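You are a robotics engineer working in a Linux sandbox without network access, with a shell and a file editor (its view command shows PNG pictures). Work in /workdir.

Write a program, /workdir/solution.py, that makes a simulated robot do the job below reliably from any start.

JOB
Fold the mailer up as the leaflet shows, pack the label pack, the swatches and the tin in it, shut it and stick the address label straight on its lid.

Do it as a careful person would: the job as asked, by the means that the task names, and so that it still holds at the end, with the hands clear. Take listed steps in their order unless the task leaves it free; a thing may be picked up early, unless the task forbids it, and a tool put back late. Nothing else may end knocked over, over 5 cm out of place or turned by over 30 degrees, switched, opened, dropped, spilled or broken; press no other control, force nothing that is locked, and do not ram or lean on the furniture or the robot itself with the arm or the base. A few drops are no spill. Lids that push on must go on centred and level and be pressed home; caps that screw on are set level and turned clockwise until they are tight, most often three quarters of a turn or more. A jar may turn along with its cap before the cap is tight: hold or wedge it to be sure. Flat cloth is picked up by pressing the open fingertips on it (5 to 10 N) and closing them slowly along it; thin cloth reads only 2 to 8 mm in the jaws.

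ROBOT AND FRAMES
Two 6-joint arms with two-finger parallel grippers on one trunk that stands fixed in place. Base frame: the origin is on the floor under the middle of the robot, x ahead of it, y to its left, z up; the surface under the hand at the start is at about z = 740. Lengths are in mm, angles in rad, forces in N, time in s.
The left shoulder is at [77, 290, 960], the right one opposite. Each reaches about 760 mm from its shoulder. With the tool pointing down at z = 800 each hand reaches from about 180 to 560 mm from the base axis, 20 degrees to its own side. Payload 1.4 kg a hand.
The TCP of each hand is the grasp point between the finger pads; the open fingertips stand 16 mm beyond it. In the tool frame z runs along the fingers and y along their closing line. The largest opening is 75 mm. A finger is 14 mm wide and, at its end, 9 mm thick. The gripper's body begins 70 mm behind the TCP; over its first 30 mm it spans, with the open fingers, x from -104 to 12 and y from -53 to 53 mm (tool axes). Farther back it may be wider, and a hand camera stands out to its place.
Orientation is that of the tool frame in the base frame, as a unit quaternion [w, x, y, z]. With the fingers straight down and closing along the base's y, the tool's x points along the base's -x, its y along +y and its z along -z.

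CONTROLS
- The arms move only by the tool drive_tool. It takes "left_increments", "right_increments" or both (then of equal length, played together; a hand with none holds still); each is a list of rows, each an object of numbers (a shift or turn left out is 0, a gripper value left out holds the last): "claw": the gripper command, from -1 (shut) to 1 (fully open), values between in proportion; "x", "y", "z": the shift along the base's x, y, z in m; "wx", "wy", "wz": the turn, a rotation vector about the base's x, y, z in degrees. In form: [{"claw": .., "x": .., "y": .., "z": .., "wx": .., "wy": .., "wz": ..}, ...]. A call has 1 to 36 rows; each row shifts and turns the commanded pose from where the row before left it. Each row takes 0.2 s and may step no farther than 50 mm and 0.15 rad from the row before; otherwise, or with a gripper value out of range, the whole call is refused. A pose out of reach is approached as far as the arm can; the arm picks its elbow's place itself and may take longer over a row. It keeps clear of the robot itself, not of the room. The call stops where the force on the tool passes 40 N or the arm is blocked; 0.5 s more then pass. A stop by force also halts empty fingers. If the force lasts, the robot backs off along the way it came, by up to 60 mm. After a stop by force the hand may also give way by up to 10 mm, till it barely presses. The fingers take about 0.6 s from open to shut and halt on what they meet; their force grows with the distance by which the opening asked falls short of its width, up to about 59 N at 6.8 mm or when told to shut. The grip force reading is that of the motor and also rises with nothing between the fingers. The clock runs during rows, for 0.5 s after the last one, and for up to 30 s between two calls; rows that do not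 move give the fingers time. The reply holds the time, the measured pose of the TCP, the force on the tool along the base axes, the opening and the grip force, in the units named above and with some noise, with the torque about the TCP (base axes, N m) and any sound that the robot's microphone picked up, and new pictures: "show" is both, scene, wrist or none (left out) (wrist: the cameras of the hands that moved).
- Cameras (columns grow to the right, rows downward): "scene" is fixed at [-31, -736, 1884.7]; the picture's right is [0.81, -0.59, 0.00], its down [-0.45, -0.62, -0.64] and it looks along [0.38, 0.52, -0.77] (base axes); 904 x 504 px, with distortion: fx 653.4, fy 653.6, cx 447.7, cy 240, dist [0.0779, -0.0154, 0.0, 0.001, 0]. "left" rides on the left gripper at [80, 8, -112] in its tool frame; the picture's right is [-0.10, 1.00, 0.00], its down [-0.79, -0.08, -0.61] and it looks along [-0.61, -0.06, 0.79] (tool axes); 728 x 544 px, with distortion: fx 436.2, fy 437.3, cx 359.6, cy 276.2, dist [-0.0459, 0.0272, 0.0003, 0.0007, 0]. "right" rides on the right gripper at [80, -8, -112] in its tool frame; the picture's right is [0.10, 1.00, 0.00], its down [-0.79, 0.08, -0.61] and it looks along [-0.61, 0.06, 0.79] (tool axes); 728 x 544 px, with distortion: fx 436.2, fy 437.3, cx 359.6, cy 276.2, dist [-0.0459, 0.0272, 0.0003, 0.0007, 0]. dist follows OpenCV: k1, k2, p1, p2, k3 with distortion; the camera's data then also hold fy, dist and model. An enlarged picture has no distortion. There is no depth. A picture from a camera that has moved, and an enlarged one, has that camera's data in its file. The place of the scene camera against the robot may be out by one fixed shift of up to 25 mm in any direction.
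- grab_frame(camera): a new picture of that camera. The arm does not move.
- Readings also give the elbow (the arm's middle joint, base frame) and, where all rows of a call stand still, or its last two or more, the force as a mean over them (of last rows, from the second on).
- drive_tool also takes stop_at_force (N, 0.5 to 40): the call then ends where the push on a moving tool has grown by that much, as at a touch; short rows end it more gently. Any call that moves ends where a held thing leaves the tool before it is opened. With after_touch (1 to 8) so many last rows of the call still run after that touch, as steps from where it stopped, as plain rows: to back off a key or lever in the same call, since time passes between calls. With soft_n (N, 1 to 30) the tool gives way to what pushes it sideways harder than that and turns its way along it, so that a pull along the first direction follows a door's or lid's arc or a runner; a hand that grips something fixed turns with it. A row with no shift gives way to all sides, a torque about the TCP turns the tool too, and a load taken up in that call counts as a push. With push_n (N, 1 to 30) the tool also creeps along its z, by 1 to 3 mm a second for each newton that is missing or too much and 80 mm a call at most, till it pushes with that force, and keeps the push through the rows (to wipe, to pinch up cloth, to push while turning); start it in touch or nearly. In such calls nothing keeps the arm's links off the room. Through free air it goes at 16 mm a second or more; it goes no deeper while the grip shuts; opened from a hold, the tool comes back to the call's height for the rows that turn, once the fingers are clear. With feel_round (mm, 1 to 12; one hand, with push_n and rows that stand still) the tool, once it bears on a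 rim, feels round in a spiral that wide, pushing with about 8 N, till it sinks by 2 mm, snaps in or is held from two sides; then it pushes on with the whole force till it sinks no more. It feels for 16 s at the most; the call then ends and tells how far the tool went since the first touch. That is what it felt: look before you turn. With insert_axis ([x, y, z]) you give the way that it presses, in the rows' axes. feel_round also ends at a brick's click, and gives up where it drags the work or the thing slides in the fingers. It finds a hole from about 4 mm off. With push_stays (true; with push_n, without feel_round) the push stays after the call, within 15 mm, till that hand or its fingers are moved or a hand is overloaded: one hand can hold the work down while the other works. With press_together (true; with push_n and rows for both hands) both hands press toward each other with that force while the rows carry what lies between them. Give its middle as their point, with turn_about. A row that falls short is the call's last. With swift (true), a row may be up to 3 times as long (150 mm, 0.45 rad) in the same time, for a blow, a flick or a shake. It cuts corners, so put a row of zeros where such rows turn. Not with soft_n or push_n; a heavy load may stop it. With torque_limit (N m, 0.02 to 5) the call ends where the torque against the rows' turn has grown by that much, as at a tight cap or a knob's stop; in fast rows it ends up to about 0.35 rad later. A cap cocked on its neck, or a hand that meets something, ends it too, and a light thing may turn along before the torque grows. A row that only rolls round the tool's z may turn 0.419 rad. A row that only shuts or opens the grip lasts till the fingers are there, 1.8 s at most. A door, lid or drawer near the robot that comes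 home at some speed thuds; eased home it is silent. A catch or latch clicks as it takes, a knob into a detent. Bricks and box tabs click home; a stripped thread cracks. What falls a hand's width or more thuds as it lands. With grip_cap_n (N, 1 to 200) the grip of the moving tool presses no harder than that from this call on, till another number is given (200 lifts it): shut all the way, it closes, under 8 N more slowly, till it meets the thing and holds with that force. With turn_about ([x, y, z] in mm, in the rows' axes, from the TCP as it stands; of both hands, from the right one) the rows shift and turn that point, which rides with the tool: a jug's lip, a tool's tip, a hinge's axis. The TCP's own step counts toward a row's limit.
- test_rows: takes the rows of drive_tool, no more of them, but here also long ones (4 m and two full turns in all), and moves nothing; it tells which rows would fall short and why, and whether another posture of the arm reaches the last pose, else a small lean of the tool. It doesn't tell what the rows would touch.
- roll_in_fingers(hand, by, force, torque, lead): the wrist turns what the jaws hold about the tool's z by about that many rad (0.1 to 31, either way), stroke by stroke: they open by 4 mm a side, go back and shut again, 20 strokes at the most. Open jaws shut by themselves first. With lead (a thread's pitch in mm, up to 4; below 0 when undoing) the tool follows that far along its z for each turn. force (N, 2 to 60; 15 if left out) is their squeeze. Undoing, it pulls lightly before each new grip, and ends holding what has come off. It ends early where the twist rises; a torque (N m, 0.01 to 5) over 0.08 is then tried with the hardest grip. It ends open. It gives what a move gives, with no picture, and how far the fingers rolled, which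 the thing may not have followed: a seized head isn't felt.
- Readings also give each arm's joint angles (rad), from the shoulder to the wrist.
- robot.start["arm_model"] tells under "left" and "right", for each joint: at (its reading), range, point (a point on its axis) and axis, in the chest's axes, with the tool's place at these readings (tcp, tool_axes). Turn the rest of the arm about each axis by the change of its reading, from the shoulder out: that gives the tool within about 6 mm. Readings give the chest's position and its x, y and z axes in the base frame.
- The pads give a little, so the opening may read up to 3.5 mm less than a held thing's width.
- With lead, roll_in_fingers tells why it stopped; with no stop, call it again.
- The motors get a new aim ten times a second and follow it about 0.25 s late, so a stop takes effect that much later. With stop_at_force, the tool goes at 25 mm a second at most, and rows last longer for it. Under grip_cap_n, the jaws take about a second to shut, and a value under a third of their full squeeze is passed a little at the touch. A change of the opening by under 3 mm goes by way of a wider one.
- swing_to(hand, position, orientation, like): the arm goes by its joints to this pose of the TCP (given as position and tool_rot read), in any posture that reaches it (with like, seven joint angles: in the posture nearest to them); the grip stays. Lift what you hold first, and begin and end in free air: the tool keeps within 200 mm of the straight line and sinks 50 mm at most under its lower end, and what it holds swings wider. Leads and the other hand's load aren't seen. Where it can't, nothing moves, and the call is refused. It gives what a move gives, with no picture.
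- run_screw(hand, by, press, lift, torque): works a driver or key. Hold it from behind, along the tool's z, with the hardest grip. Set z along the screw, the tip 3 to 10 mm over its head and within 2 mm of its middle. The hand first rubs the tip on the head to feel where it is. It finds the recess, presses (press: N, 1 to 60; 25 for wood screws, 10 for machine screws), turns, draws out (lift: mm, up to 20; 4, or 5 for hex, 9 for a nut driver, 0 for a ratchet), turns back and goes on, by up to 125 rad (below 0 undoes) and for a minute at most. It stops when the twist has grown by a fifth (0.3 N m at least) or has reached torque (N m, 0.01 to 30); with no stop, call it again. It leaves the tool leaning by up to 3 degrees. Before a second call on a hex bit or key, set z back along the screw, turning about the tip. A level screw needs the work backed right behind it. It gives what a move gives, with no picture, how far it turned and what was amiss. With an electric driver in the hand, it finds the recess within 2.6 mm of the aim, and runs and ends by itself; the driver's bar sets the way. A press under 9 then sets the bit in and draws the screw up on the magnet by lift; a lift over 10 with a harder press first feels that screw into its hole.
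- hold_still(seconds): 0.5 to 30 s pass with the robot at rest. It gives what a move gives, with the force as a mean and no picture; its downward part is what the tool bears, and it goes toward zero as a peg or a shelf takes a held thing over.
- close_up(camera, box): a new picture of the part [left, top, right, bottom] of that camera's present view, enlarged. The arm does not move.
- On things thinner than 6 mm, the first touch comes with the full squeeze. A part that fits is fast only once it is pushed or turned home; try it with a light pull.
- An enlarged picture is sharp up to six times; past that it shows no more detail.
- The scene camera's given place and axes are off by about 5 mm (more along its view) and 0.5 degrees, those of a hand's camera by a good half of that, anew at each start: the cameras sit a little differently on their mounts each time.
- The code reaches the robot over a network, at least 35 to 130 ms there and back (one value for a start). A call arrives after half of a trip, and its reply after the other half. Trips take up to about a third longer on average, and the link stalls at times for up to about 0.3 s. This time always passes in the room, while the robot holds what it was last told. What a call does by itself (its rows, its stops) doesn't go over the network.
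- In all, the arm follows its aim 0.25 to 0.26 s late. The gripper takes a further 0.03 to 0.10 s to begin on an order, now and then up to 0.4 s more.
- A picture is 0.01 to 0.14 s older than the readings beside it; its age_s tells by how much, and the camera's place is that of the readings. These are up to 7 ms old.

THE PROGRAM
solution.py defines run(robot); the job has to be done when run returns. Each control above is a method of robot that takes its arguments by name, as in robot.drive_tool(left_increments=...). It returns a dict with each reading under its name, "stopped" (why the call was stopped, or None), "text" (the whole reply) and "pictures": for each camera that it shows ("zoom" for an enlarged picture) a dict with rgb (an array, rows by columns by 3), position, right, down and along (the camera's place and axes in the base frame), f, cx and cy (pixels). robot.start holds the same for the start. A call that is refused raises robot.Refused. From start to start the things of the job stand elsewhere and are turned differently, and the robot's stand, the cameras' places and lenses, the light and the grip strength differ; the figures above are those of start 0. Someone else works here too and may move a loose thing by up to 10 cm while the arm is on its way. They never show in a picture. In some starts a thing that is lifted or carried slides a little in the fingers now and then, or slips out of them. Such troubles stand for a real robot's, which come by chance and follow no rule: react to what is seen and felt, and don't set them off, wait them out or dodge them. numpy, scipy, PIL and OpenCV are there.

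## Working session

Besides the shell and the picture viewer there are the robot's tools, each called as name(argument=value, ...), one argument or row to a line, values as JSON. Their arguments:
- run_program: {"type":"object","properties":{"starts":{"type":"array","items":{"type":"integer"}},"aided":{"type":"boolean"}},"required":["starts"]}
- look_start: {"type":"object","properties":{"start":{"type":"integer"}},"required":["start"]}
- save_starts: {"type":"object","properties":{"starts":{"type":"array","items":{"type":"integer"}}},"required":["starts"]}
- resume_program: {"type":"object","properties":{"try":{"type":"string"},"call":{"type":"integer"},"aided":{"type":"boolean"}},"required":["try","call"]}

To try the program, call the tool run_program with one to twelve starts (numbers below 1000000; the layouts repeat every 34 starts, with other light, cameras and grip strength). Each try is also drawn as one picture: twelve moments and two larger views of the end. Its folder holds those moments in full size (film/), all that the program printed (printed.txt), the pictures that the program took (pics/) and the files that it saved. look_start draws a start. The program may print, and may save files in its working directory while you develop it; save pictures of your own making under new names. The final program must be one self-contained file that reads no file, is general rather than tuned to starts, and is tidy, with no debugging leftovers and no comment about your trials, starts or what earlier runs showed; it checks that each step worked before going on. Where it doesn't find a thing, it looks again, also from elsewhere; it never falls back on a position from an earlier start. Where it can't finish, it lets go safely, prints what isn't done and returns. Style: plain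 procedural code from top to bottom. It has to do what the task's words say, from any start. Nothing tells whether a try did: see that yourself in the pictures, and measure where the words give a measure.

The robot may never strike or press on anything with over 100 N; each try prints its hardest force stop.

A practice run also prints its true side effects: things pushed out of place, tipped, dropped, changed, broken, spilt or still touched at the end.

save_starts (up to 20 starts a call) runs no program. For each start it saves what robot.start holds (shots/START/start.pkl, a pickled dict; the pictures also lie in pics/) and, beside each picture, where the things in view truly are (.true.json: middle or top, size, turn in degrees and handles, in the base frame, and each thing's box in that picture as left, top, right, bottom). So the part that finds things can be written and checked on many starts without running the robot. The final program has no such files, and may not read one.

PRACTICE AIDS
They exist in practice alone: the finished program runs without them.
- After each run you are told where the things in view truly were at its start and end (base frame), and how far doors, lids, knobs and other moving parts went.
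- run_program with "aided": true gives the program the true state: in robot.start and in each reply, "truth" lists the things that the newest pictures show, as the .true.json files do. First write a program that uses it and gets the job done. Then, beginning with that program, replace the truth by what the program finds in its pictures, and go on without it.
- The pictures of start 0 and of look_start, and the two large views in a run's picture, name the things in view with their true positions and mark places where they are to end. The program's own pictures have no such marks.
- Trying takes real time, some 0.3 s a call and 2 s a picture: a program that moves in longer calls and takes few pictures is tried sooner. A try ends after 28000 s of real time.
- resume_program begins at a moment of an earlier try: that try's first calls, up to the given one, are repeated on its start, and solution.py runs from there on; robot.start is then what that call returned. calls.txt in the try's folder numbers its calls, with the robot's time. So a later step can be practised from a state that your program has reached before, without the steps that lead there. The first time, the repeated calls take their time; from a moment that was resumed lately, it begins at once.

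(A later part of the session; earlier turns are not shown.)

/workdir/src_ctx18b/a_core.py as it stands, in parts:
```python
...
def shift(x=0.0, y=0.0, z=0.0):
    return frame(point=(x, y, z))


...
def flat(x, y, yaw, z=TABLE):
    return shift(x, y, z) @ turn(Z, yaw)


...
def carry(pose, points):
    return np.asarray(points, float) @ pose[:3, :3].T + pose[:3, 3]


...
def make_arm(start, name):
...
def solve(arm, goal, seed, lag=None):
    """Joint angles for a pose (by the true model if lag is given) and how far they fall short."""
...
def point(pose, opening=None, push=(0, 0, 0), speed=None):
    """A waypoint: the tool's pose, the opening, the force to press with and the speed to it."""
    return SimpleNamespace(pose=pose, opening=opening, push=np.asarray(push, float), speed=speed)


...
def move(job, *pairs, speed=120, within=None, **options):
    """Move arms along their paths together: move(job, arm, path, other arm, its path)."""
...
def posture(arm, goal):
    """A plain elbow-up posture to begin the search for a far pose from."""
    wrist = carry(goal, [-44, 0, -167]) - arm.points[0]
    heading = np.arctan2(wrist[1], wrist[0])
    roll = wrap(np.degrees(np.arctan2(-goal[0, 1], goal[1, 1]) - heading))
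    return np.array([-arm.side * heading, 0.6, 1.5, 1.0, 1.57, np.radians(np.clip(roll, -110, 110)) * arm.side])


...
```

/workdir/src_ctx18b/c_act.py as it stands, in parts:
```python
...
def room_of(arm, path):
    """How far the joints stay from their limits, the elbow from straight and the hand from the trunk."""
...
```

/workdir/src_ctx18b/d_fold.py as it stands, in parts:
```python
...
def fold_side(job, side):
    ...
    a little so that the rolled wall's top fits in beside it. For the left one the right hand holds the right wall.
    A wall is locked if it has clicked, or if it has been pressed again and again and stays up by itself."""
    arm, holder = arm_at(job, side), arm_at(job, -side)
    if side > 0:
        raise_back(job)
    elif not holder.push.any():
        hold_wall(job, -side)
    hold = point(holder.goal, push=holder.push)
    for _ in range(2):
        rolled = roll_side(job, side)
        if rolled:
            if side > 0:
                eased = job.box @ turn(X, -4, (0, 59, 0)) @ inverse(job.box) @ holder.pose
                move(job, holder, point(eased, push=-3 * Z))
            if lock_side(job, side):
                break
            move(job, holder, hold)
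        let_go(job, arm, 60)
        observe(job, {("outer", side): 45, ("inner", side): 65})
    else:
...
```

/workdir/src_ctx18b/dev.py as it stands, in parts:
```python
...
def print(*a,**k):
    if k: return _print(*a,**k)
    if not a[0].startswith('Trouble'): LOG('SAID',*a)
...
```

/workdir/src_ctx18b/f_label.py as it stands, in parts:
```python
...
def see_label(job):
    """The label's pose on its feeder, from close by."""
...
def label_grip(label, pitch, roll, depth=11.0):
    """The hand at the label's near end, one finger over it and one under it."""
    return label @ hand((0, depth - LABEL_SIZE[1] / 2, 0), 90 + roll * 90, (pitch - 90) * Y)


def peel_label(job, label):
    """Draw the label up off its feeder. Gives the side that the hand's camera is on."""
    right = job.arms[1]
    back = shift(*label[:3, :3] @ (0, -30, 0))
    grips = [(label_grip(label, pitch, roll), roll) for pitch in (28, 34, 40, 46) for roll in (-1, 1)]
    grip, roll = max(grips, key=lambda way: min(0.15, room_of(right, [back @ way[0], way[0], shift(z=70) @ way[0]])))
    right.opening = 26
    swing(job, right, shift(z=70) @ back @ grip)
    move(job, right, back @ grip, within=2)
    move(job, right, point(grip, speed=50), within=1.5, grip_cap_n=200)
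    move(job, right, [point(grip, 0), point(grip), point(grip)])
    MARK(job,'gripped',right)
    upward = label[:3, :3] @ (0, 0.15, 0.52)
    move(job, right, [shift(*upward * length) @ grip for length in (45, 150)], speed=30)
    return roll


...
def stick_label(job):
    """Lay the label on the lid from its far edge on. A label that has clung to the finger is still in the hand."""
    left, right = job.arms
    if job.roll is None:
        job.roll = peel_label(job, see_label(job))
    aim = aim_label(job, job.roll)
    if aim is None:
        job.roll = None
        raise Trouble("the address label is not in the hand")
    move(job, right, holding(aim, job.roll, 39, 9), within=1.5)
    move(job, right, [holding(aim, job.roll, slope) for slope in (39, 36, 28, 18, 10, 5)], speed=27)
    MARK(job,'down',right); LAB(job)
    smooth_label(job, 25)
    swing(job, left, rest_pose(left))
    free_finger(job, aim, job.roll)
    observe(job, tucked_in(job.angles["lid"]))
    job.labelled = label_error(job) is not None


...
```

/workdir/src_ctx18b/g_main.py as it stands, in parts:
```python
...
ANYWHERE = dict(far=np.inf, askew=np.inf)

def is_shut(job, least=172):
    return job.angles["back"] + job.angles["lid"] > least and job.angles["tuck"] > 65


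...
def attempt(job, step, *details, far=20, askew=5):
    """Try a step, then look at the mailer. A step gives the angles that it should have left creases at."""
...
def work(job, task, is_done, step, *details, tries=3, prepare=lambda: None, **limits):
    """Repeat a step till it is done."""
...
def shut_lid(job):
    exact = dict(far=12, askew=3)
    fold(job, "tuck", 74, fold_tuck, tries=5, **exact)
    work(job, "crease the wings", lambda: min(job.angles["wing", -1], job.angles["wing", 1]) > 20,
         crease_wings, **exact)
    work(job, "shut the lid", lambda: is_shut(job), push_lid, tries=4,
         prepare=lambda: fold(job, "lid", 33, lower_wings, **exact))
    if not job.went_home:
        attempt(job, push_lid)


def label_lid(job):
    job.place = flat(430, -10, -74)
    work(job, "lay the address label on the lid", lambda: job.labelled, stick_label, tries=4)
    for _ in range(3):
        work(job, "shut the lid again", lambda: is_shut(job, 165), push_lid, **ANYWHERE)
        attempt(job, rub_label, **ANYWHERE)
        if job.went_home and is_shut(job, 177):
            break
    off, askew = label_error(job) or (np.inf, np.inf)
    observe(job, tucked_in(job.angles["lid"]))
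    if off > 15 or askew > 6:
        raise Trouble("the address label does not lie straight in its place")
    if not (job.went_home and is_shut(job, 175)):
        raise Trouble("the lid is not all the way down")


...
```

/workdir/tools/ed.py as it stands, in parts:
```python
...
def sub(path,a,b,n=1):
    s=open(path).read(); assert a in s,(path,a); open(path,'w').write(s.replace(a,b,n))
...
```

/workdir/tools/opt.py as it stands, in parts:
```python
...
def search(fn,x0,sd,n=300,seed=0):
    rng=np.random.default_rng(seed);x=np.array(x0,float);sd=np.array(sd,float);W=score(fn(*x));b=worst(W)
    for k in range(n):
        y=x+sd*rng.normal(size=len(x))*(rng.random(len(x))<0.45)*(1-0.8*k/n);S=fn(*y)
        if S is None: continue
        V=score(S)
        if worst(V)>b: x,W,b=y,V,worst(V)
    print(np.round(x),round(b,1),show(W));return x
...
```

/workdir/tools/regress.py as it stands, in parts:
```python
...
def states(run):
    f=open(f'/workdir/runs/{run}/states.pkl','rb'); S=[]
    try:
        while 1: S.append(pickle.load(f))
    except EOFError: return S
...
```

```bash
cd /workdir; cat > /tmp/c6.py <<'E'
import re,glob,pickle
for d in sorted(glob.glob('/workdir/runs/09[89]*')+glob.glob('/workdir/runs/10[01]*')):
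    try: L=open(d+'/log.txt').read().splitlines()
    except Exception: continue
    k=[i for i,l in enumerate(L) if ' pressed ' in l and 'r:tip' in l and 'T=' in l.replace('~','=')and ' w5' in l]
    if not k: continue
    S={}
    f=open(d+'/states.pkl','rb')
    try:
        while 1:
            n,T,D,box,ang,seen=pickle.load(f); S[n]=(T,ang,seen)
    except EOFError: pass
    o=d.split('/')[-1][1:].replace('start','')
    sq=[l for l in L if ' bent ' in l]
    o+=' T0='+(re.search(r' T[=~](\d+)',sq[-1]).group(1) if sq else '?')
    for l in L[k[0]:]:
        n=int(re.match(r'\[(\d+)',l).group(1))
        g=lambda c:(re.search(r' '+c+r'[=~](-?\d+)',l) or [0,'0'])[1]
        if ' pressed ' in l: o+=f" P({g('B')}+{g('L')},T{g('T')})"
        elif '==>' in l and n in S:
            T,ang,seen=S[n]; B,Ld=T['mailer back wall']['now'],T['mailer lid']['now']
            o+=f" {B+Ld:.0f}{'' if 'mailer lid' in seen else '~'}/{ang['back']+ang['lid']:.0f}"
        elif 'label fit' in l: o+=' |'
        elif ' END ' in l: o+=f" END B{g('B')} {int(g('B'))+int(g('L'))} T{g('T')} F{g('F')}"
    print(o)
E
python3 /tmp/c6.py; cat > /tmp/c7.py <<'E'
exec(open('/workdir/tools/views.py').read())
st=pickle.load(open('/workdir/shots/9/start.pkl','rb')); right=make_arm(st,'right')
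label=flat(394,-382,-94,815)
back = shift(*label[:3, :3] @ (0, -30, 0))
for pitch in (28,34,40,46):
  for roll in (-1,1):
    g=label_grip(label,pitch,roll); q=solve(right,g,posture(right,g))[0]
    print(pitch,roll,round(room_of(right,[back@g,g,shift(z=70)@g]),2),np.round(q*100).astype(int),carry(g,[(85,0,-120),(-44,0,-167),(-104,0,-75),(0,0,16)]).round().astype(int).tolist())
E
python3 -W ignore /tmp/c7.py; grep -E "gripped  r:tip" runs/098_start77/log.txt | cut -c1-120
```

```text
28 -1 -0.95 [ -71   51  303 -138  101  123] [[239, -286, 879], [188, -412, 901], [265, -477, 858], [353, -379, 815]]
28 1 -2.2 [ -18   72  305 -154  148 -162] [[227, -456, 879], [194, -324, 901], [280, -270, 858], [353, -379, 815]]
34 -1 -0.78 [ -68   27  299 -100  107  120] [[246, -286, 891], [198, -412, 917], [270, -478, 866], [353, -379, 815]]
34 1 -1.7 [ -17   31  305 -128  149 -163] [[234, -456, 891], [204, -325, 917], [285, -270, 866], [353, -379, 815]]
40 -1 0.05 [-65  12 292 -68 114 118] [[255, -287, 902], [210, -413, 933], [276, -478, 873], [353, -379, 815]]
40 1 -1.32 [ -16    6  305  -85  150 -163] [[243, -457, 902], [216, -325, 933], [290, -270, 873], [353, -379, 815]]
46 -1 0.13 [-61   4 284 -43 121 116] [[264, -288, 913], [223, -414, 947], [282, -478, 880], [353, -379, 815]]
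46 1 -0.79 [ -15   -6  296  -53  151 -163] [[252, -457, 913], [229, -326, 947], [297, -271, 880], [353, -379, 815]]
[636 1096s] gripped  r:tip[ 328.4 -170.9   92.7] err[ 2.4  8.4 17.1] F[-1.5 -7.7 10.8] w0 F=90 B=86 L=87 T=92 lfe~90 lbe
  File "/tmp/c6.py", line 21, in <module>
    T,ang,seen=S[n]; B,Ld=T['mailer back wall']['now'],T['mailer lid']['now']
                          ~^^^^^^^^^^^^^^^^^^^^
KeyError: 'mailer back wall'
```

```bash
cd /workdir; sed -i "s/elif '==>' in l and n in S:/elif '==>' in l and n in S and 'mailer back wall' in S[n][0]:/" /tmp/c6.py; python3 /tmp/c6.py; grep -n "class Stopped" -A3 src/a_core.py; grep -n "^def send" -A36 src/a_core.py
```

```text
98_110 T0=92 P(84+91,T90) | END B91 175 T95 F89
98_55 T0=94 P(85+98,T95) | END B91 182 T95 F89
98_67 T0=96 P(84+98,T96) | P(83+99,T94) END B84 182 T95 F83
98_69 T0=82 P(84+98,T82) | END B87 182 T84 F89
98_77 T0=89 P(86+96,T91) | END B91 183 T91 F89
99_108 T0=96 P(84+98,T97) | END B91 178 T97 F89
99_132 T0=89 P(84+98,T91) | END B91 182 T91 F89
99_38 T0=97 P(84+95,T97) P(85+98,T97) | END B91 183 T97 F90
99_46 T0=93 P(84+99,T93) | END B91 183 T94 F90
99_49 T0=83 P(84+98,T83) | END B88 183 T85 F89
99_56 T0=94 P(84+98,T93) | END B91 183 T93 F89
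00_36 T0=100 P(85+94,T99) P(85+97,T99) | END B90 182 T98 F89
00_42 T0=93 P(84+91,T94) P(84+90,T94) P(85+90,T94) P(85+89,T94) | END B90 183 T90 F90
00_45 T0=83 P(84+98,T85) | END B90 182 T87 F89
00_50 T0=93 P(84+99,T92) | | | | | END B84 164 T93 F88
00_59 T0=98 P(84+95,T97) P(84+98,T96) | END B90 182 T97 F88
00_60 T0=91 P(84+98,T93) P(84+99,T92) | END B83 182 T88 F83
00_78 T0=83 P(84+98,T83) | END B88 183 T84 F90
01_136 T0=94 P(84+98,T93) P(84+98,T93) | END B83 182 T89 F84
01_139 T0=96 P(84+98,T97) | END B90 182 T97 F90
01_141 T0=85 P(85+97,T85) | END B91 182 T88 F89
01_149 T0=92 P(84+98,T92) | END B91 183 T92 F89
01_150 T0=86 P(84+98,T89) | END B87 182 T89 F89
01_152 T0=82 P(84+98,T89) | END B90 183 T89 F90
01_153 T0=80 P(84+99,T83) | END B83 182 T79 F83
01_156 T0=79 P(84+98,T84) | END B84 183 T81 F84
21:class Stopped(Trouble):
22-    """A move that the robot broke off."""
23-
24-
265:def send(job, arms, commands, **options):
266-    """Play joint commands. Card that is being folded may lose touch with the jaws, which breaks
267-    a call off; the move then goes on from there. A stop makes both arms drop their commands."""
268-    stages = list(zip(*commands))
269-    while stages:
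270-        rows, owners = rows_for(arms, stages)
271-        reply = job.robot.drive_tool(**{arm.name + "_increments": own for arm, own in zip(arms, rows)}, **options)
272-        take_readings(job, reply)
273-        overloaded = max(np.linalg.norm(arm.force) for arm in job.arms) > 38
274-        if not (reply["stopped"] or overloaded or "out of reach" in reply["text"]):
275-            for arm, (joints, _) in zip(arms, stages[owners[-1]]):
276-                arm.command = joints
277-            stages = stages[owners[-1] + 1:]
278-            continue
279-        idle = [arm for arm in job.arms if all(arm is not busy for busy in arms)]
280-        held = [(arm.command, arm.opening) for arm in idle]
281-        lost = re.search(r"row (\d+).*held thing left", reply["stopped"] or "")
282-        for arm in job.arms:
283-            reset_command(job, arm)
284-        if not lost:
285-            for arm in arms:
286-                take_over(job, arm, reset=False)
287-            if idle and idle[0].push.any() and np.linalg.norm(idle[0].force) < 30:
288-                send(job, idle, [held])
289-            elif idle:
290-                take_over(job, idle[0], reset=False)
291-            raise Stopped("the arm was stopped: " + (reply["stopped"] or "it could not go on"))
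292-        stages = [(*stage, *held) for stage in stages[owners[int(lost.group(1)) - 1]:]]
293-        arms = [*arms, *idle]
294-
295-
296-def move(job, *pairs, speed=120, within=None, **options):
297-    """Move arms along their paths together: move(job, arm, path, other arm, its path)."""
298-    arms = pairs[0::2]
299-    paths = [path if isinstance(path, list) else [path] for path in pairs[1::2]]
300-    steps = plan_steps(arms, paths, speed)
301-    send(job, arms, [joint_commands(arm, own) for arm, own in zip(arms, steps)], **options)
```

```bash
cd /workdir; cat > /tmp/c6.py <<'E'
import re,glob,pickle
for d in sorted(glob.glob('/workdir/runs/09[89]*')+glob.glob('/workdir/runs/10[01]*')):
    try: L=open(d+'/log.txt').read().splitlines()
    except Exception: continue
    k=[i for i,l in enumerate(L) if ' pressed ' in l and 'r:tip' in l and 'T=' in l.replace('~','=')and ' w5' in l]
    if not k: continue
    o=d.split('/')[-1][1:].replace('start','')
    for l in L[k[0]:]:
        g=lambda c:(re.search(r' '+c+r'[=~](-?\d+)',l) or [0,'0'])[1]
        if ' pressed ' in l: o+=f" P({g('B')}+{g('L')})"
        elif '==>' in l: m=re.search(r' lid:(\S+)',l); o+=' '+(m.group(1) if m else '=')
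        elif 'label fit' in l: o+=' |'
        elif ' gripped ' in l: o+=f" g{g('B')}+{g('L')}"
        elif 'click' in l or 'thud' in l: o+=' '+l[12:60]
        elif 'final label' in l: o+=' f'
        elif ' END ' in l: o+=f" END {g('B')}+{g('L')} T{g('T')} F{g('F')} P{g('lP')},{g('rP')}"
    print(o)
E
python3 /tmp/c6.py; grep -n "^def fit_mailer" -A22 src/b_x_state.py
```

```text
98_110 P(84+91) 97!87 86 | g84+87 90 f = 89 87 85 f 85 END 91+84 T95 F89 P80,80
98_55 P(85+98) 89 79 | g85+79 96 f = 92 f 92 END 91+91 T95 F89 P74,77
98_67 P(84+98) 97 76 | g84+76 90 f = 95 P(83+99) 99 99 f 99 END 84+98 T95 F83 P77,76
98_69 P(84+98) 98 95 | g84+96 98 f = 96 f 96 END 87+95 T84 F89 P79,80
98_77 P(86+96) 87 86 | g86+87 94 f = 92 f 92 END 91+92 T91 F89 P76,80
99_108 P(84+98) 97!88 75 | g84+75 96 f = 87 f 88 END 91+87 T97 F89 P80,82
99_132 P(84+98) 89 86 | g84+86 95 f = 93 f 92 END 91+91 T91 F89 P78,78
99_38 P(84+95) 82 P(85+98) 97 77 | g85+77 97 f = 93 f 92 END 91+92 T97 F90 P77,79
99_46 P(84+99) 96!89 82 | g84+81 96 f = 92 f 92 END 91+92 T94 F90 P78,77
99_49 P(84+98) 97 95 | g84+95 98 f = 95 f 95 END 88+95 T85 F89 P78,81
99_56 P(84+98) 99 82 | g84+82 97 f = 91 f 92 END 91+92 T93 F89 P78,78
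00_36 P(85+94) 83 P(85+97) 97 77 | g85+78 97 f = 93 f 93 END 90+92 T98 F89 P76,76
00_42 P(84+91) 79 P(84+90) 81 80 P(85+90) 95!82 P(85+89) 82 81 | g85+82 90 f = 94 f 93 END 90+93 T90 F90 P81,78
00_45 P(84+98) 93 93 | g84+93 97 f = 93 f 92 END 90+92 T87 F89 P81,80
00_50 P(84+99) 98 80 | | 80 | 80 | 81 | 80 END 84+80 T93 F88 P80,80
00_59 P(84+95) 86 P(84+98) 100 85 | g84+86 96 f = 93 f 92 END 90+92 T97 F88 P77,76
00_60 P(84+98) 88 P(84+99) 100 83 | g84+83 96 f = 97 f 99 END 83+99 T88 F83 P77,77
00_78 P(84+98) 97 95 | g84+96 99 f = 95 f 95 END 88+95 T84 F90 P78,80
01_136 P(84+98) 84 P(84+98) 98 83 | g84+82 97 f = 100 f 100 END 83+99 T89 F84 P79,77
01_139 P(84+98) 94 81 | g84+82 96 f = 93 f 93 END 90+92 T97 F90 P78,77
01_141 P(85+97) 96 94 | g85+94 95 f = 91 f 92 END 91+91 T88 F89 P80,82
01_149 P(84+98) 96!90 86 | g84+87 96 f = 93 f 92 END 91+92 T92 F89 P78,77
01_150 P(84+98) 98 87 | g84+87 100 f = 96 f 96 END 87+95 T89 F89 P77,77
01_152 P(84+98) 97!89 86 | g84+87 97 f = 93 f 93 END 90+93 T89 F90 P78,78
01_153 P(84+99) 97 96 | g84+95 100 f = 100 f 100 END 83+99 T79 F83 P79,78
01_156 P(84+98) 95 95 | g84+95 100 f = 100 f 100 END 84+99 T81 F84 P78,77
158:def fit_mailer(views, box, angles, expected):
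159-    """The mailer's pose and angles from these views, and how well they fit.
160-    The creases for which an angle is expected may stand anyhow."""
161-    for view in views:
162-        view.score = card_score(view)
163-        view.shade = np.where(view.hidden, np.nan, cv2.GaussianBlur(view.picture["rgb"][..., 1] * 1.0, (0, 0), 0.7))
164-        card = np.where(view.hidden, 0, np.sign(view.tints["warm"] - 0.22))
165-        view.card = cv2.resize(card, None, fx=0.25, fy=0.25, interpolation=cv2.INTER_AREA)
166-    fits = [fit_from(views, box, {**angles, **expected}, expected)]
167-    if any(min(abs(fits[0][1][name] - angle), abs(angles[name] - angle)) > 15 for name, angle in expected.items()):
168-        fits.append(fit_from(views, box, angles, expected))
169-    return max(fits, key=lambda fit: agreement(views, *fit[:2])
170-               - sum(abs(fit[1][name] - angle) for name, angle in expected.items()) / 15)
```

```bash
cd /workdir/src; python3 - <<'E'
exec(open('/workdir/tools/ed.py').read())
sub('f_label.py','''    """Draw the label up off its feeder. Gives the side that the hand's camera is on."""''',
'''    """Draw the label up off its feeder, and note the side that the hand's camera is on."""''')
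sub('f_label.py','''    upward = label[:3, :3] @ (0, 0.15, 0.52)
    move(job, right, [shift(*upward * length) @ grip for length in (45, 150)], speed=30)
    return roll
''','''    job.roll = roll
    path = [shift(*label[:3, :3] @ (0, 0.15, 0.52) * length) @ grip for length in (45, 150)]
    try:
        move(job, right, path, speed=30)
    except Stopped:
        move(job, right, [point(pose, 0) for pose in path], speed=18)
''')
sub('f_label.py','''        job.roll = peel_label(job, see_label(job))
''','''        peel_label(job, see_label(job))
''')
sub('g_main.py','''def is_shut(job, least=172):
    return''','''def is_shut(job, least=160):
    """Whether the lid is down with its tuck flap in. Till it is rubbed home it may spring up a little."""
    return''')
sub('g_main.py','''    if not job.went_home:
        attempt(job, push_lid)
''','''    for _ in range(2):
        if not job.went_home:
            attempt(job, push_lid)
''')
sub('g_main.py','''lambda: job.labelled, stick_label, tries=4)
    for _ in range(3):
        work(job, "shut the lid again", lambda: is_shut(job, 165), push_lid, **ANYWHERE)''','''lambda: job.labelled, stick_label, tries=5)
    for _ in range(4):
        work(job, "shut the lid again", lambda: is_shut(job), push_lid, **ANYWHERE)''')
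E
cd ..; grep -n "peel_label\|is_shut" src/*.py; python3 - <<'E'
import numpy as np
R=np.array([[0,-1,0],[1,0,0],[0,0,1.]]); print(*R@(0,0.15,0.52)*45, *(R@(0,0.15,0.52))*45)
E
./mk; ./dr 22 9
```

```text
src/f_label.py:66:def peel_label(job, label):
src/f_label.py:177:        peel_label(job, see_label(job))
src/g_main.py:8:def is_shut(job, least=160):
src/g_main.py:19:        if is_shut(job, 150):
src/g_main.py:116:    work(job, "shut the lid", lambda: is_shut(job), push_lid, tries=4,
src/g_main.py:127:        work(job, "shut the lid again", lambda: is_shut(job), push_lid, **ANYWHERE)
src/g_main.py:129:        if job.went_home and is_shut(job, 177):
src/g_main.py:135:    if not (job.went_home and is_shut(job, 175)):
-6.75 0.0 23.400000000000002 -6.75 0.0 23.400000000000002
# 22
# 9
```

```bash
cd /workdir/src; python3 - <<'E'
exec(open('/workdir/tools/ed.py').read())
sub('f_label.py','''        move(job, right, [point(pose, 0) for pose in path], speed=18)
''','''        move(job, right, point(path[-1], 0), speed=18)
''')
E
cd ..; ./mk final; awk 'length>120' solution.py | wc -l; python3 tools/unused.py; python3 -c "import ast;ast.parse(open('solution.py').read())"; diff solution_v2.py solution.py; cp solution.py solution_v3.py; cp -r src src_ctx18c
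```

```text
0
unused local rows_for own
attrs never read set()
2033c2033
<     """Draw the label up off its feeder. Gives the side that the hand's camera is on."""
---
>     """Draw the label up off its feeder, and note the side that the hand's camera is on."""
2043,2045c2043,2048
<     upward = label[:3, :3] @ (0, 0.15, 0.52)
<     move(job, right, [shift(*upward * length) @ grip for length in (45, 150)], speed=30)
<     return roll
---
>     job.roll = roll
>     path = [shift(*label[:3, :3] @ (0, 0.15, 0.52) * length) @ grip for length in (45, 150)]
>     try:
>         move(job, right, path, speed=30)
>     except Stopped:
>         move(job, right, point(path[-1], 0), speed=18)
2135c2138
<         job.roll = peel_label(job, see_label(job))
---
>         peel_label(job, see_label(job))
2159c2162,2163
< def is_shut(job, least=172):
---
> def is_shut(job, least=160):
>     """Whether the lid is down with its tuck flap in. Till it is rubbed home it may spring up a little."""
2267,2268c2271,2273
<     if not job.went_home:
<         attempt(job, push_lid)
---
>     for _ in range(2):
>         if not job.went_home:
>             attempt(job, push_lid)
2273,2275c2278,2280
<     work(job, "lay the address label on the lid", lambda: job.labelled, stick_label, tries=4)
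<     for _ in range(3):
<         work(job, "shut the lid again", lambda: is_shut(job, 165), push_lid, **ANYWHERE)
---
>     work(job, "lay the address label on the lid", lambda: job.labelled, stick_label, tries=5)
>     for _ in range(4):
>         work(job, "shut the lid again", lambda: is_shut(job), push_lid, **ANYWHERE)
```

run_program(
  starts=[213,215,222,223,224,225,226,227,228,229,230,231],
)

```text
start 213: the program ran to its end; ended at 1263 s after 665 calls; force stops 0; side effects: none; picture: runs/105_start213/film.png
truly, at the start (base frame, mm): mailer middle [429.0, 28.0, 741.0], turned 112.0 degrees; label pack middle [492.0, 328.0, 748.0], turned 41.0 degrees; mailer inside top [425.0, 27.0, 743.0], turned 112.0 degrees; swatches middle [393.0, 389.0, 748.0], turned 68.0 degrees; tin middle [267.0, -252.0, 748.0], turned -166.0 degrees; address label middle [394.0, -382.0, 815.0], turned -94.0 degrees; mailer left lid wing middle [305.0, -142.0, 741.0], turned to 0.0 degrees (shut 90.0, open 0.0); mailer left back ear middle [393.0, -118.0, 741.0], turned to 0.0 degrees (shut 90.0, open 0.0); mailer lid middle [263.0, -40.0, 741.0], turned to -0.0 degrees (shut 90.0, open 0.0); mailer back wall middle [345.0, -6.0, 741.0], turned to -0.0 degrees (shut 90.0, open 0.0); mailer tuck flap middle [185.0, -73.0, 741.0], turned to -0.0 degrees (shut 90.0, open 0.0); mailer left outer wall middle [479.0, -92.0, 741.0], turned to -0.0 degrees (shut 90.0, open 0.0); mailer right back ear middle [300.0, 106.0, 741.0], turned to 0.0 degrees (shut 90.0, open 0.0); mailer right lid wing middle [221.0, 61.0, 741.0], turned to 0.0 degrees (shut 90.0, open 0.0); mailer left wall top middle [492.0, -124.0, 741.0], turned to 0.0 degrees (shut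 90.0, open 0.0); mailer left inner wall middle [505.0, -156.0, 741.0], turned to 0.0 degrees (shut 90.0, open 0.0)
truly, at the end (base frame, mm): mailer middle [443.0, -21.0, 741.0], turned -73.0 degrees; address label middle [457.0, -33.0, 804.0], turned -73.0 degrees; label feeder middle [425.0, -384.0, 777.0], turned -94.0 degrees; mailer right wall top middle [471.0, -112.0, 805.0], turned to 78.8 degrees (shut 90.0, open 0.0); mailer right front ear middle [439.0, -122.0, 772.0], turned to 89.5 degrees (shut 90.0, open 0.0); mailer left wall top middle [415.0, 70.0, 805.0], turned to 80.1 degrees (shut 90.0, open 0.0); mailer right outer wall middle [472.0, -116.0, 773.0], turned to 89.7 degrees (shut 90.0, open 0.0); mailer right inner wall middle [470.0, -109.0, 775.0], turned to 101.5 degrees (shut 90.0, open 0.0); mailer left outer wall middle [414.0, 73.0, 773.0], turned to 89.7 degrees (shut 90.0, open 0.0); mailer right lid wing middle [473.0, -104.0, 779.0], turned to 87.9 degrees (shut 90.0, open 0.0); mailer left inner wall middle [416.0, 66.0, 775.0], turned to 99.7 degrees (shut 90.0, open 0.0); mailer front wall middle [386.0, -39.0, 773.0], turned to 89.3 degrees (shut 90.0, open 0.0); mailer tuck flap middle [394.0, -37.0, 772.0], turned to 90.0 degrees (shut 90.0, open 0.0); mailer lid middle [447.0, -20.0, 802.0], turned to 95.0 degrees (shut 90.0, open 0.0); mailer back wall middle [501.0, -4.0, 773.0], turned to 87.2 degrees (shut 90.0, open 0.0); leaflet middle [764.0, 343.0, 873.0], turned -87.0 degrees
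truly, parts that move: mailer left lid wing turns from 90 (shut) to 0 (open) degrees: 0 at the start, -2 to 90.5 on the way, 88.5 at the end; mailer left back ear turns from 90 (shut) to 0 (open) degrees: 0 at the start, 0 to 172 on the way, 89.5 at the end; mailer lid turns from 90 (shut) to 0 (open) degrees: -0 at the start, -9.4 to 98.3 on the way, 95 at the end; mailer back wall turns from 90 (shut) to 0 (open) degrees: -0 at the start, -0.2 to 92.3 on the way, 87.2 at the end; mailer tuck flap turns from 90 (shut) to 0 (open) degrees: -0 at the start, -0.2 to 157.9 on the way, 90 at the end; mailer left outer wall turns from 90 (shut) to 0 (open) degrees: -0 at the start, -0.1 to 90.5 on the way, 89.7 at the end; mailer right back ear turns from 90 (shut) to 0 (open) degrees: 0 at the start, 0 to 172 on the way, 89.5 at the end; mailer right lid wing turns from 90 (shut) to 0 (open) degrees: 0 at the start, -4.4 to 89.9 on the way, 87.9 at the end
The mailer is folded, packed, shut and labelled.

start 215: the program ran to its end; ended at 1013 s after 562 calls; force stops 0; side effects: sample box flap is still touched; sample box left dust is still touched; picture: runs/105_start215/film.png
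truly, at the start (base frame, mm): mailer middle [441.0, -57.0, 741.0], turned -83.0 degrees; label pack middle [423.0, 314.0, 748.0], turned 87.0 degrees; mailer inside top [445.0, -57.0, 743.0], turned -83.0 degrees; swatches middle [578.0, 320.0, 748.0], turned -114.0 degrees; tin middle [422.0, -369.0, 748.0], turned 1.0 degrees; address label middle [692.0, -259.0, 815.0], turned -72.0 degrees; mailer left front ear middle [338.0, 53.0, 741.0], turned to -0.0 degrees (shut 90.0, open 0.0); mailer left inner wall middle [418.0, 140.0, 741.0], turned to 0.0 degrees (shut 90.0, open 0.0); mailer left wall top middle [422.0, 106.0, 741.0], turned to 0.0 degrees (shut 90.0, open 0.0); mailer left outer wall middle [426.0, 72.0, 741.0], turned to -0.0 degrees (shut 90.0, open 0.0); mailer front wall middle [352.0, -68.0, 741.0], turned to -0.0 degrees (shut 90.0, open 0.0); mailer right front ear middle [367.0, -188.0, 741.0], turned to -0.0 degrees (shut 90.0, open 0.0); mailer right outer wall middle [457.0, -186.0, 741.0], turned to -0.0 degrees (shut 90.0, open 0.0); mailer right wall top middle [461.0, -221.0, 741.0], turned to 0.0 degrees (shut 90.0, open 0.0); mailer left back ear middle [515.0, 74.0, 741.0], turned to 0.0 degrees (shut 90.0, open 0.0); mailer right inner wall middle [465.0, -255.0, 741.0], turned to 0.0 degrees (shut 90.0, open 0.0)
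truly, at the end (base frame, mm): mailer middle [315.0, 291.0, 841.0], turned -119.0 degrees; mailer inside top [317.0, 288.0, 843.0], turned -119.0 degrees; swatches middle [291.0, 283.0, 833.0], turned 136.0 degrees; tin middle [275.0, 249.0, 808.0], turned 103.0 degrees; address label middle [692.0, -259.0, 815.0], turned -72.0 degrees; mailer left lid wing middle [342.0, 289.0, 1018.0], turned to 7.6 degrees (shut 90.0, open 0.0); mailer left wall top middle [317.0, 341.0, 944.0], turned to 80.6 degrees (shut 90.0, open 0.0); mailer left back ear middle [360.0, 326.0, 932.0], turned to 89.9 degrees (shut 90.0, open 0.0); mailer left outer wall middle [336.0, 352.0, 921.0], turned to 89.6 degrees (shut 90.0, open 0.0); mailer left inner wall middle [333.0, 347.0, 918.0], turned to 98.7 degrees (shut 90.0, open 0.0); mailer lid middle [301.0, 208.0, 955.0], turned to -3.9 degrees (shut 90.0, open 0.0); mailer tuck flap middle [264.0, 205.0, 985.0], turned to 124.9 degrees (shut 90.0, open 0.0); mailer back wall middle [342.0, 242.0, 884.0], turned to 83.3 degrees (shut 90.0, open 0.0); mailer front wall middle [255.0, 320.0, 847.0], turned to 89.2 degrees (shut 90.0, open 0.0); mailer right lid wing middle [257.0, 128.0, 893.0], turned to -1.1 degrees (shut 90.0, open 0.0); mailer right wall top middle [240.0, 204.0, 835.0], turned to 79.3 degrees (shut 90.0, open 0.0)
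truly, parts that move: mailer left front ear turns from 90 (shut) to 0 (open) degrees: -0 at the start, -61.6 to 172 on the way, 89.5 at the end; mailer left inner wall turns from 90 (shut) to 0 (open) degrees: 0 at the start, -0.5 to 127.2 on the way, 98.7 at the end; mailer left wall top turns from 90 (shut) to 0 (open) degrees: 0 at the start, -0.7 to 80.9 on the way, 80.6 at the end; mailer left outer wall turns from 90 (shut) to 0 (open) degrees: -0 at the start, -0.6 to 90.5 on the way, 89.6 at the end; mailer front wall turns from 90 (shut) to 0 (open) degrees: -0 at the start, -0 to 156.2 on the way, 89.2 at the end; mailer right front ear turns from 90 (shut) to 0 (open) degrees: -0 at the start, -56.6 to 169.7 on the way, 89.5 at the end; mailer right outer wall turns from 90 (shut) to 0 (open) degrees: -0 at the start, -0.2 to 90.5 on the way, 89.6 at the end; mailer right wall top turns from 90 (shut) to 0 (open) degrees: 0 at the start, -0.9 to 80.5 on the way, 79.3 at the end
Trouble: the right hand cannot reach [ 485. -189.  982.].
Giving up: the mailer could not be made out. Not done: shut it, stick the address label on.

start 222: the program ran to its end; ended at 1225 s after 704 calls; force stops 2, the hardest at 40 N; side effects: none; picture: runs/105_start222/film.png
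truly, at the start (base frame, mm): mailer middle [423.0, -50.0, 741.0], turned -121.0 degrees; label pack middle [478.0, 413.0, 748.0], turned 45.0 degrees; mailer inside top [426.0, -52.0, 743.0], turned -121.0 degrees; swatches middle [375.0, 251.0, 748.0], turned 80.0 degrees; tin middle [310.0, -325.0, 748.0], turned -10.0 degrees; address label middle [478.0, -396.0, 815.0], turned -112.0 degrees; mailer right wall top middle [338.0, -191.0, 741.0], turned to 0.0 degrees (shut 90.0, open 0.0); mailer right outer wall middle [356.0, -161.0, 741.0], turned to -0.0 degrees (shut 90.0, open 0.0); mailer right inner wall middle [320.0, -221.0, 741.0], turned to 0.0 degrees (shut 90.0, open 0.0); mailer right back ear middle [437.0, -199.0, 741.0], turned to 0.0 degrees (shut 90.0, open 0.0); mailer right front ear middle [284.0, -108.0, 741.0], turned to -0.0 degrees (shut 90.0, open 0.0); mailer left front ear middle [408.0, 100.0, 741.0], turned to -0.0 degrees (shut 90.0, open 0.0); mailer front wall middle [345.0, -3.0, 741.0], turned to 0.0 degrees (shut 90.0, open 0.0); mailer back wall middle [500.0, -96.0, 741.0], turned to -0.0 degrees (shut 90.0, open 0.0); mailer right lid wing middle [520.0, -237.0, 741.0], turned to 0.0 degrees (shut 90.0, open 0.0); mailer left outer wall middle [489.0, 62.0, 741.0], turned to -0.0 degrees (shut 90.0, open 0.0)
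truly, at the end (base frame, mm): mailer middle [434.0, -16.0, 741.0], turned -77.0 degrees; address label middle [443.0, -36.0, 804.0], turned -77.0 degrees; mailer right wall top middle [455.0, -109.0, 805.0], turned to 77.6 degrees (shut 90.0, open 0.0); mailer right front ear middle [423.0, -116.0, 772.0], turned to 89.5 degrees (shut 90.0, open 0.0); label feeder middle [506.0, -408.0, 777.0], turned -112.0 degrees; mailer left wall top middle [413.0, 77.0, 805.0], turned to 76.4 degrees (shut 90.0, open 0.0); mailer right outer wall middle [456.0, -112.0, 773.0], turned to 89.7 degrees (shut 90.0, open 0.0); mailer right inner wall middle [454.0, -105.0, 775.0], turned to 102.6 degrees (shut 90.0, open 0.0); mailer left outer wall middle [412.0, 80.0, 773.0], turned to 89.7 degrees (shut 90.0, open 0.0); mailer left inner wall middle [413.0, 73.0, 775.0], turned to 103.1 degrees (shut 90.0, open 0.0); mailer front wall middle [376.0, -29.0, 773.0], turned to 89.1 degrees (shut 90.0, open 0.0); mailer tuck flap middle [382.0, -28.0, 772.0], turned to 89.8 degrees (shut 90.0, open 0.0); mailer lid middle [437.0, -15.0, 802.0], turned to 93.4 degrees (shut 90.0, open 0.0); mailer back wall middle [492.0, -2.0, 773.0], turned to 88.9 degrees (shut 90.0, open 0.0); leaflet middle [750.0, 402.0, 873.0], turned -90.0 degrees
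truly, parts that move: mailer right wall top turns from 90 (shut) to 0 (open) degrees: 0 at the start, -0.6 to 85.2 on the way, 77.6 at the end; mailer right outer wall turns from 90 (shut) to 0 (open) degrees: -0 at the start, -0.2 to 90.5 on the way, 89.7 at the end; mailer right inner wall turns from 90 (shut) to 0 (open) degrees: 0 at the start, 0 to 132.7 on the way, 102.6 at the end; mailer right back ear turns from 90 (shut) to 0 (open) degrees: 0 at the start, 0 to 172 on the way, 89.5 at the end; mailer right front ear turns from 90 (shut) to 0 (open) degrees: -0 at the start, -63 to 172 on the way, 89.5 at the end; mailer left front ear turns from 90 (shut) to 0 (open) degrees: -0 at the start, -57.5 to 172 on the way, 89.5 at the end; mailer front wall turns from 90 (shut) to 0 (open) degrees: 0 at the start, 0 to 156.6 on the way, 89.1 at the end; mailer back wall turns from 90 (shut) to 0 (open) degrees: -0 at the start, -0.1 to 92.3 on the way, 88.9 at the end
Trouble: the arm was stopped: stopped in row 1 (right hand): the force on the tool passed its limit at 40 N (the readings are from after the stop); the commanded pose is now the measured one.
The mailer is folded, packed, shut and labelled.

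start 223: the program ran to its end; ended at 1342 s after 740 calls; force stops 0; side effects: none; picture: runs/105_start223/film.png
truly, at the start (base frame, mm): mailer middle [430.0, -187.0, 741.0], turned 26.0 degrees; label pack middle [551.0, 298.0, 748.0], turned -89.0 degrees; mailer inside top [429.0, -184.0, 743.0], turned 26.0 degrees; swatches middle [470.0, 269.0, 748.0], turned 90.0 degrees; tin middle [305.0, -352.0, 748.0], turned 34.0 degrees; address label middle [403.0, -494.0, 815.0], turned -119.0 degrees; mailer left outer wall middle [313.0, -244.0, 741.0], turned to -0.0 degrees (shut 90.0, open 0.0); mailer left wall top middle [282.0, -259.0, 741.0], turned to -0.0 degrees (shut 90.0, open 0.0); mailer left inner wall middle [251.0, -274.0, 741.0], turned to -0.0 degrees (shut 90.0, open 0.0); mailer left back ear middle [282.0, -160.0, 741.0], turned to 0.0 degrees (shut 90.0, open 0.0); mailer left front ear middle [360.0, -320.0, 741.0], turned to -0.0 degrees (shut 90.0, open 0.0); mailer back wall middle [391.0, -106.0, 741.0], turned to -0.0 degrees (shut 90.0, open 0.0); mailer front wall middle [470.0, -269.0, 741.0], turned to 0.0 degrees (shut 90.0, open 0.0); mailer left lid wing middle [253.0, -73.0, 741.0], turned to 0.0 degrees (shut 90.0, open 0.0); mailer lid middle [352.0, -26.0, 741.0], turned to -0.0 degrees (shut 90.0, open 0.0); mailer right outer wall middle [547.0, -131.0, 741.0], turned to -0.0 degrees (shut 90.0, open 0.0)
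truly, at the end (base frame, mm): mailer middle [424.0, -12.0, 741.0], turned -73.0 degrees; address label middle [428.0, -30.0, 804.0], turned -73.0 degrees; mailer right wall top middle [452.0, -103.0, 805.0], turned to 79.0 degrees (shut 90.0, open 0.0); mailer left wall top middle [396.0, 79.0, 805.0], turned to 79.3 degrees (shut 90.0, open 0.0); mailer right outer wall middle [453.0, -106.0, 773.0], turned to 89.7 degrees (shut 90.0, open 0.0); mailer right inner wall middle [451.0, -100.0, 775.0], turned to 100.3 degrees (shut 90.0, open 0.0); mailer left outer wall middle [395.0, 82.0, 773.0], turned to 89.7 degrees (shut 90.0, open 0.0); mailer left inner wall middle [397.0, 75.0, 775.0], turned to 100.0 degrees (shut 90.0, open 0.0); label feeder middle [430.0, -509.0, 777.0], turned -119.0 degrees; mailer front wall middle [367.0, -30.0, 773.0], turned to 89.0 degrees (shut 90.0, open 0.0); mailer tuck flap middle [371.0, -28.0, 772.0], turned to 91.1 degrees (shut 90.0, open 0.0); mailer lid middle [424.0, -12.0, 802.0], turned to 91.0 degrees (shut 90.0, open 0.0); mailer back wall middle [480.0, 5.0, 773.0], turned to 91.2 degrees (shut 90.0, open 0.0)
truly, parts that move: mailer left outer wall turns from 90 (shut) to 0 (open) degrees: -0 at the start, -0.1 to 90.4 on the way, 89.7 at the end; mailer left wall top turns from 90 (shut) to 0 (open) degrees: -0 at the start, -0.6 to 83.4 on the way, 79.3 at the end; mailer left inner wall turns from 90 (shut) to 0 (open) degrees: -0 at the start, -0 to 128 on the way, 100 at the end; mailer left back ear turns from 90 (shut) to 0 (open) degrees: 0 at the start, 0 to 172 on the way, 89.5 at the end; mailer left front ear turns from 90 (shut) to 0 (open) degrees: -0 at the start, -62 to 172 on the way, 89.5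 at the end; mailer back wall turns from 90 (shut) to 0 (open) degrees: -0 at the start, -0.1 to 92.3 on the way, 91.2 at the end; mailer front wall turns from 90 (shut) to 0 (open) degrees: 0 at the start, 0 to 156.2 on the way, 89 at the end; mailer left lid wing turns from 90 (shut) to 0 (open) degrees: 0 at the start, -1.5 to 95.3 on the way, 89 at the end
Trouble: the address label is not in the hand.
The mailer is folded, packed, shut and labelled.

start 224: the program ran to its end; ended at 1256 s after 690 calls; force stops 1, the hardest at 40 N; side effects: none; picture: runs/105_start224/film.png
truly, at the start (base frame, mm): mailer middle [418.0, 111.0, 741.0], turned -90.0 degrees; label pack middle [443.0, 464.0, 748.0], turned 64.0 degrees; mailer inside top [422.0, 111.0, 743.0], turned -90.0 degrees; swatches middle [355.0, 424.0, 748.0], turned -79.0 degrees; tin middle [679.0, -48.0, 748.0], turned 143.0 degrees; address label middle [494.0, -282.0, 815.0], turned -104.0 degrees; mailer left front ear middle [329.0, 232.0, 741.0], turned to -0.0 degrees (shut 90.0, open 0.0); mailer left wall top middle [418.0, 276.0, 741.0], turned to 0.0 degrees (shut 90.0, open 0.0); mailer left outer wall middle [418.0, 241.0, 741.0], turned to -0.0 degrees (shut 90.0, open 0.0); mailer left inner wall middle [418.0, 310.0, 741.0], turned to 0.0 degrees (shut 90.0, open 0.0); mailer front wall middle [328.0, 111.0, 741.0], turned to 0.0 degrees (shut 90.0, open 0.0); mailer left back ear middle [507.0, 233.0, 741.0], turned to 0.0 degrees (shut 90.0, open 0.0); label feeder middle [524.0, -290.0, 777.0], turned -104.0 degrees; mailer back wall middle [509.0, 111.0, 741.0], turned to -0.0 degrees (shut 90.0, open 0.0); mailer right front ear middle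 [329.0, -10.0, 741.0], turned to -0.0 degrees (shut 90.0, open 0.0); mailer left lid wing middle [598.0, 222.0, 741.0], turned to 0.0 degrees (shut 90.0, open 0.0)
truly, at the end (base frame, mm): mailer middle [417.0, -17.0, 741.0], turned -75.0 degrees; address label middle [428.0, -33.0, 804.0], turned -76.0 degrees; mailer right wall top middle [441.0, -109.0, 805.0], turned to 79.3 degrees (shut 90.0, open 0.0); mailer right front ear middle [410.0, -117.0, 772.0], turned to 89.5 degrees (shut 90.0, open 0.0); label feeder middle [524.0, -290.0, 777.0], turned -105.0 degrees; mailer left wall top middle [393.0, 76.0, 805.0], turned to 81.2 degrees (shut 90.0, open 0.0); mailer right outer wall middle [442.0, -112.0, 773.0], turned to 89.7 degrees (shut 90.0, open 0.0); mailer right inner wall middle [441.0, -106.0, 775.0], turned to 101.0 degrees (shut 90.0, open 0.0); mailer left outer wall middle [393.0, 79.0, 773.0], turned to 89.6 degrees (shut 90.0, open 0.0); mailer left inner wall middle [394.0, 72.0, 775.0], turned to 98.1 degrees (shut 90.0, open 0.0); mailer front wall middle [360.0, -31.0, 773.0], turned to 90.1 degrees (shut 90.0, open 0.0); mailer tuck flap middle [365.0, -30.0, 772.0], turned to 84.5 degrees (shut 90.0, open 0.0); mailer lid middle [422.0, -16.0, 802.0], turned to 94.7 degrees (shut 90.0, open 0.0); mailer back wall middle [476.0, -1.0, 773.0], turned to 87.6 degrees (shut 90.0, open 0.0)
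truly, parts that move: mailer left front ear turns from 90 (shut) to 0 (open) degrees: -0 at the start, -62.4 to 172 on the way, 89.5 at the end; mailer left wall top turns from 90 (shut) to 0 (open) degrees: 0 at the start, -0.2 to 84.3 on the way, 81.2 at the end; mailer left outer wall turns from 90 (shut) to 0 (open) degrees: -0 at the start, -3.3 to 90.5 on the way, 89.6 at the end; mailer left inner wall turns from 90 (shut) to 0 (open) degrees: 0 at the start, -0.1 to 128.5 on the way, 98.1 at the end; mailer front wall turns from 90 (shut) to 0 (open) degrees: 0 at the start, 0 to 157 on the way, 90.1 at the end; mailer left back ear turns from 90 (shut) to 0 (open) degrees: 0 at the start, 0 to 172 on the way, 89.5 at the end; mailer back wall turns from 90 (shut) to 0 (open) degrees: -0 at the start, -0.1 to 92.3 on the way, 87.6 at the end; mailer right front ear turns from 90 (shut) to 0 (open) degrees: -0 at the start, -59.4 to 168.8 on the way, 89.5 at the end
The mailer is folded, packed, shut and labelled.

start 225: the program ran to its end; ended at 1306 s after 683 calls; force stops 0; side effects: none; picture: runs/105_start225/film.png
truly, at the start (base frame, mm): mailer middle [453.0, -36.0, 741.0], turned -27.0 degrees; label pack middle [420.0, 344.0, 748.0], turned -108.0 degrees; mailer inside top [455.0, -33.0, 743.0], turned -27.0 degrees; swatches middle [306.0, 323.0, 748.0], turned 169.0 degrees; tin middle [442.0, -384.0, 748.0], turned 9.0 degrees; address label middle [616.0, -412.0, 815.0], turned -58.0 degrees; mailer front wall middle [412.0, -117.0, 741.0], turned to 0.0 degrees (shut 90.0, open 0.0); mailer left front ear middle [305.0, -61.0, 741.0], turned to -0.0 degrees (shut 90.0, open 0.0); mailer left inner wall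 middle [276.0, 54.0, 741.0], turned to 0.0 degrees (shut 90.0, open 0.0); mailer left wall top middle [306.0, 38.0, 741.0], turned to -0.0 degrees (shut 90.0, open 0.0); mailer right front ear middle [521.0, -171.0, 741.0], turned to -0.0 degrees (shut 90.0, open 0.0); mailer left outer wall middle [337.0, 23.0, 741.0], turned to -0.0 degrees (shut 90.0, open 0.0); mailer left back ear middle [386.0, 98.0, 741.0], turned to 0.0 degrees (shut 90.0, open 0.0); mailer right outer wall middle [569.0, -95.0, 741.0], turned to -0.0 degrees (shut 90.0, open 0.0); mailer left lid wing middle [437.0, 174.0, 741.0], turned to 0.0 degrees (shut 90.0, open 0.0); mailer right wall top middle [600.0, -111.0, 741.0], turned to 0.0 degrees (shut 90.0, open 0.0)
truly, at the end (base frame, mm): mailer middle [437.0, -15.0, 741.0], turned -74.0 degrees; address label middle [443.0, -35.0, 803.0], turned -74.0 degrees; mailer right wall top middle [463.0, -106.0, 805.0], turned to 77.3 degrees (shut 90.0, open 0.0); mailer right front ear middle [430.0, -115.0, 772.0], turned to 89.5 degrees (shut 90.0, open 0.0); mailer left wall top middle [411.0, 77.0, 805.0], turned to 76.8 degrees (shut 90.0, open 0.0); mailer right outer wall middle [464.0, -109.0, 773.0], turned to 89.8 degrees (shut 90.0, open 0.0); mailer right inner wall middle [462.0, -103.0, 775.0], turned to 103.0 degrees (shut 90.0, open 0.0); mailer left outer wall middle [410.0, 80.0, 773.0], turned to 89.8 degrees (shut 90.0, open 0.0); mailer left inner wall middle [412.0, 74.0, 775.0], turned to 103.4 degrees (shut 90.0, open 0.0); mailer front wall middle [379.0, -31.0, 773.0], turned to 88.6 degrees (shut 90.0, open 0.0); mailer tuck flap middle [390.0, -28.0, 771.0], turned to 100.1 degrees (shut 90.0, open 0.0);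 mailer lid middle [439.0, -14.0, 802.0], turned to 93.1 degrees (shut 90.0, open 0.0); label feeder middle [642.0, -396.0, 777.0], turned -58.0 degrees; mailer back wall middle [494.0, 1.0, 773.0], turned to 89.8 degrees (shut 90.0, open 0.0); leaflet middle [763.0, 263.0, 873.0], turned -78.0 degrees
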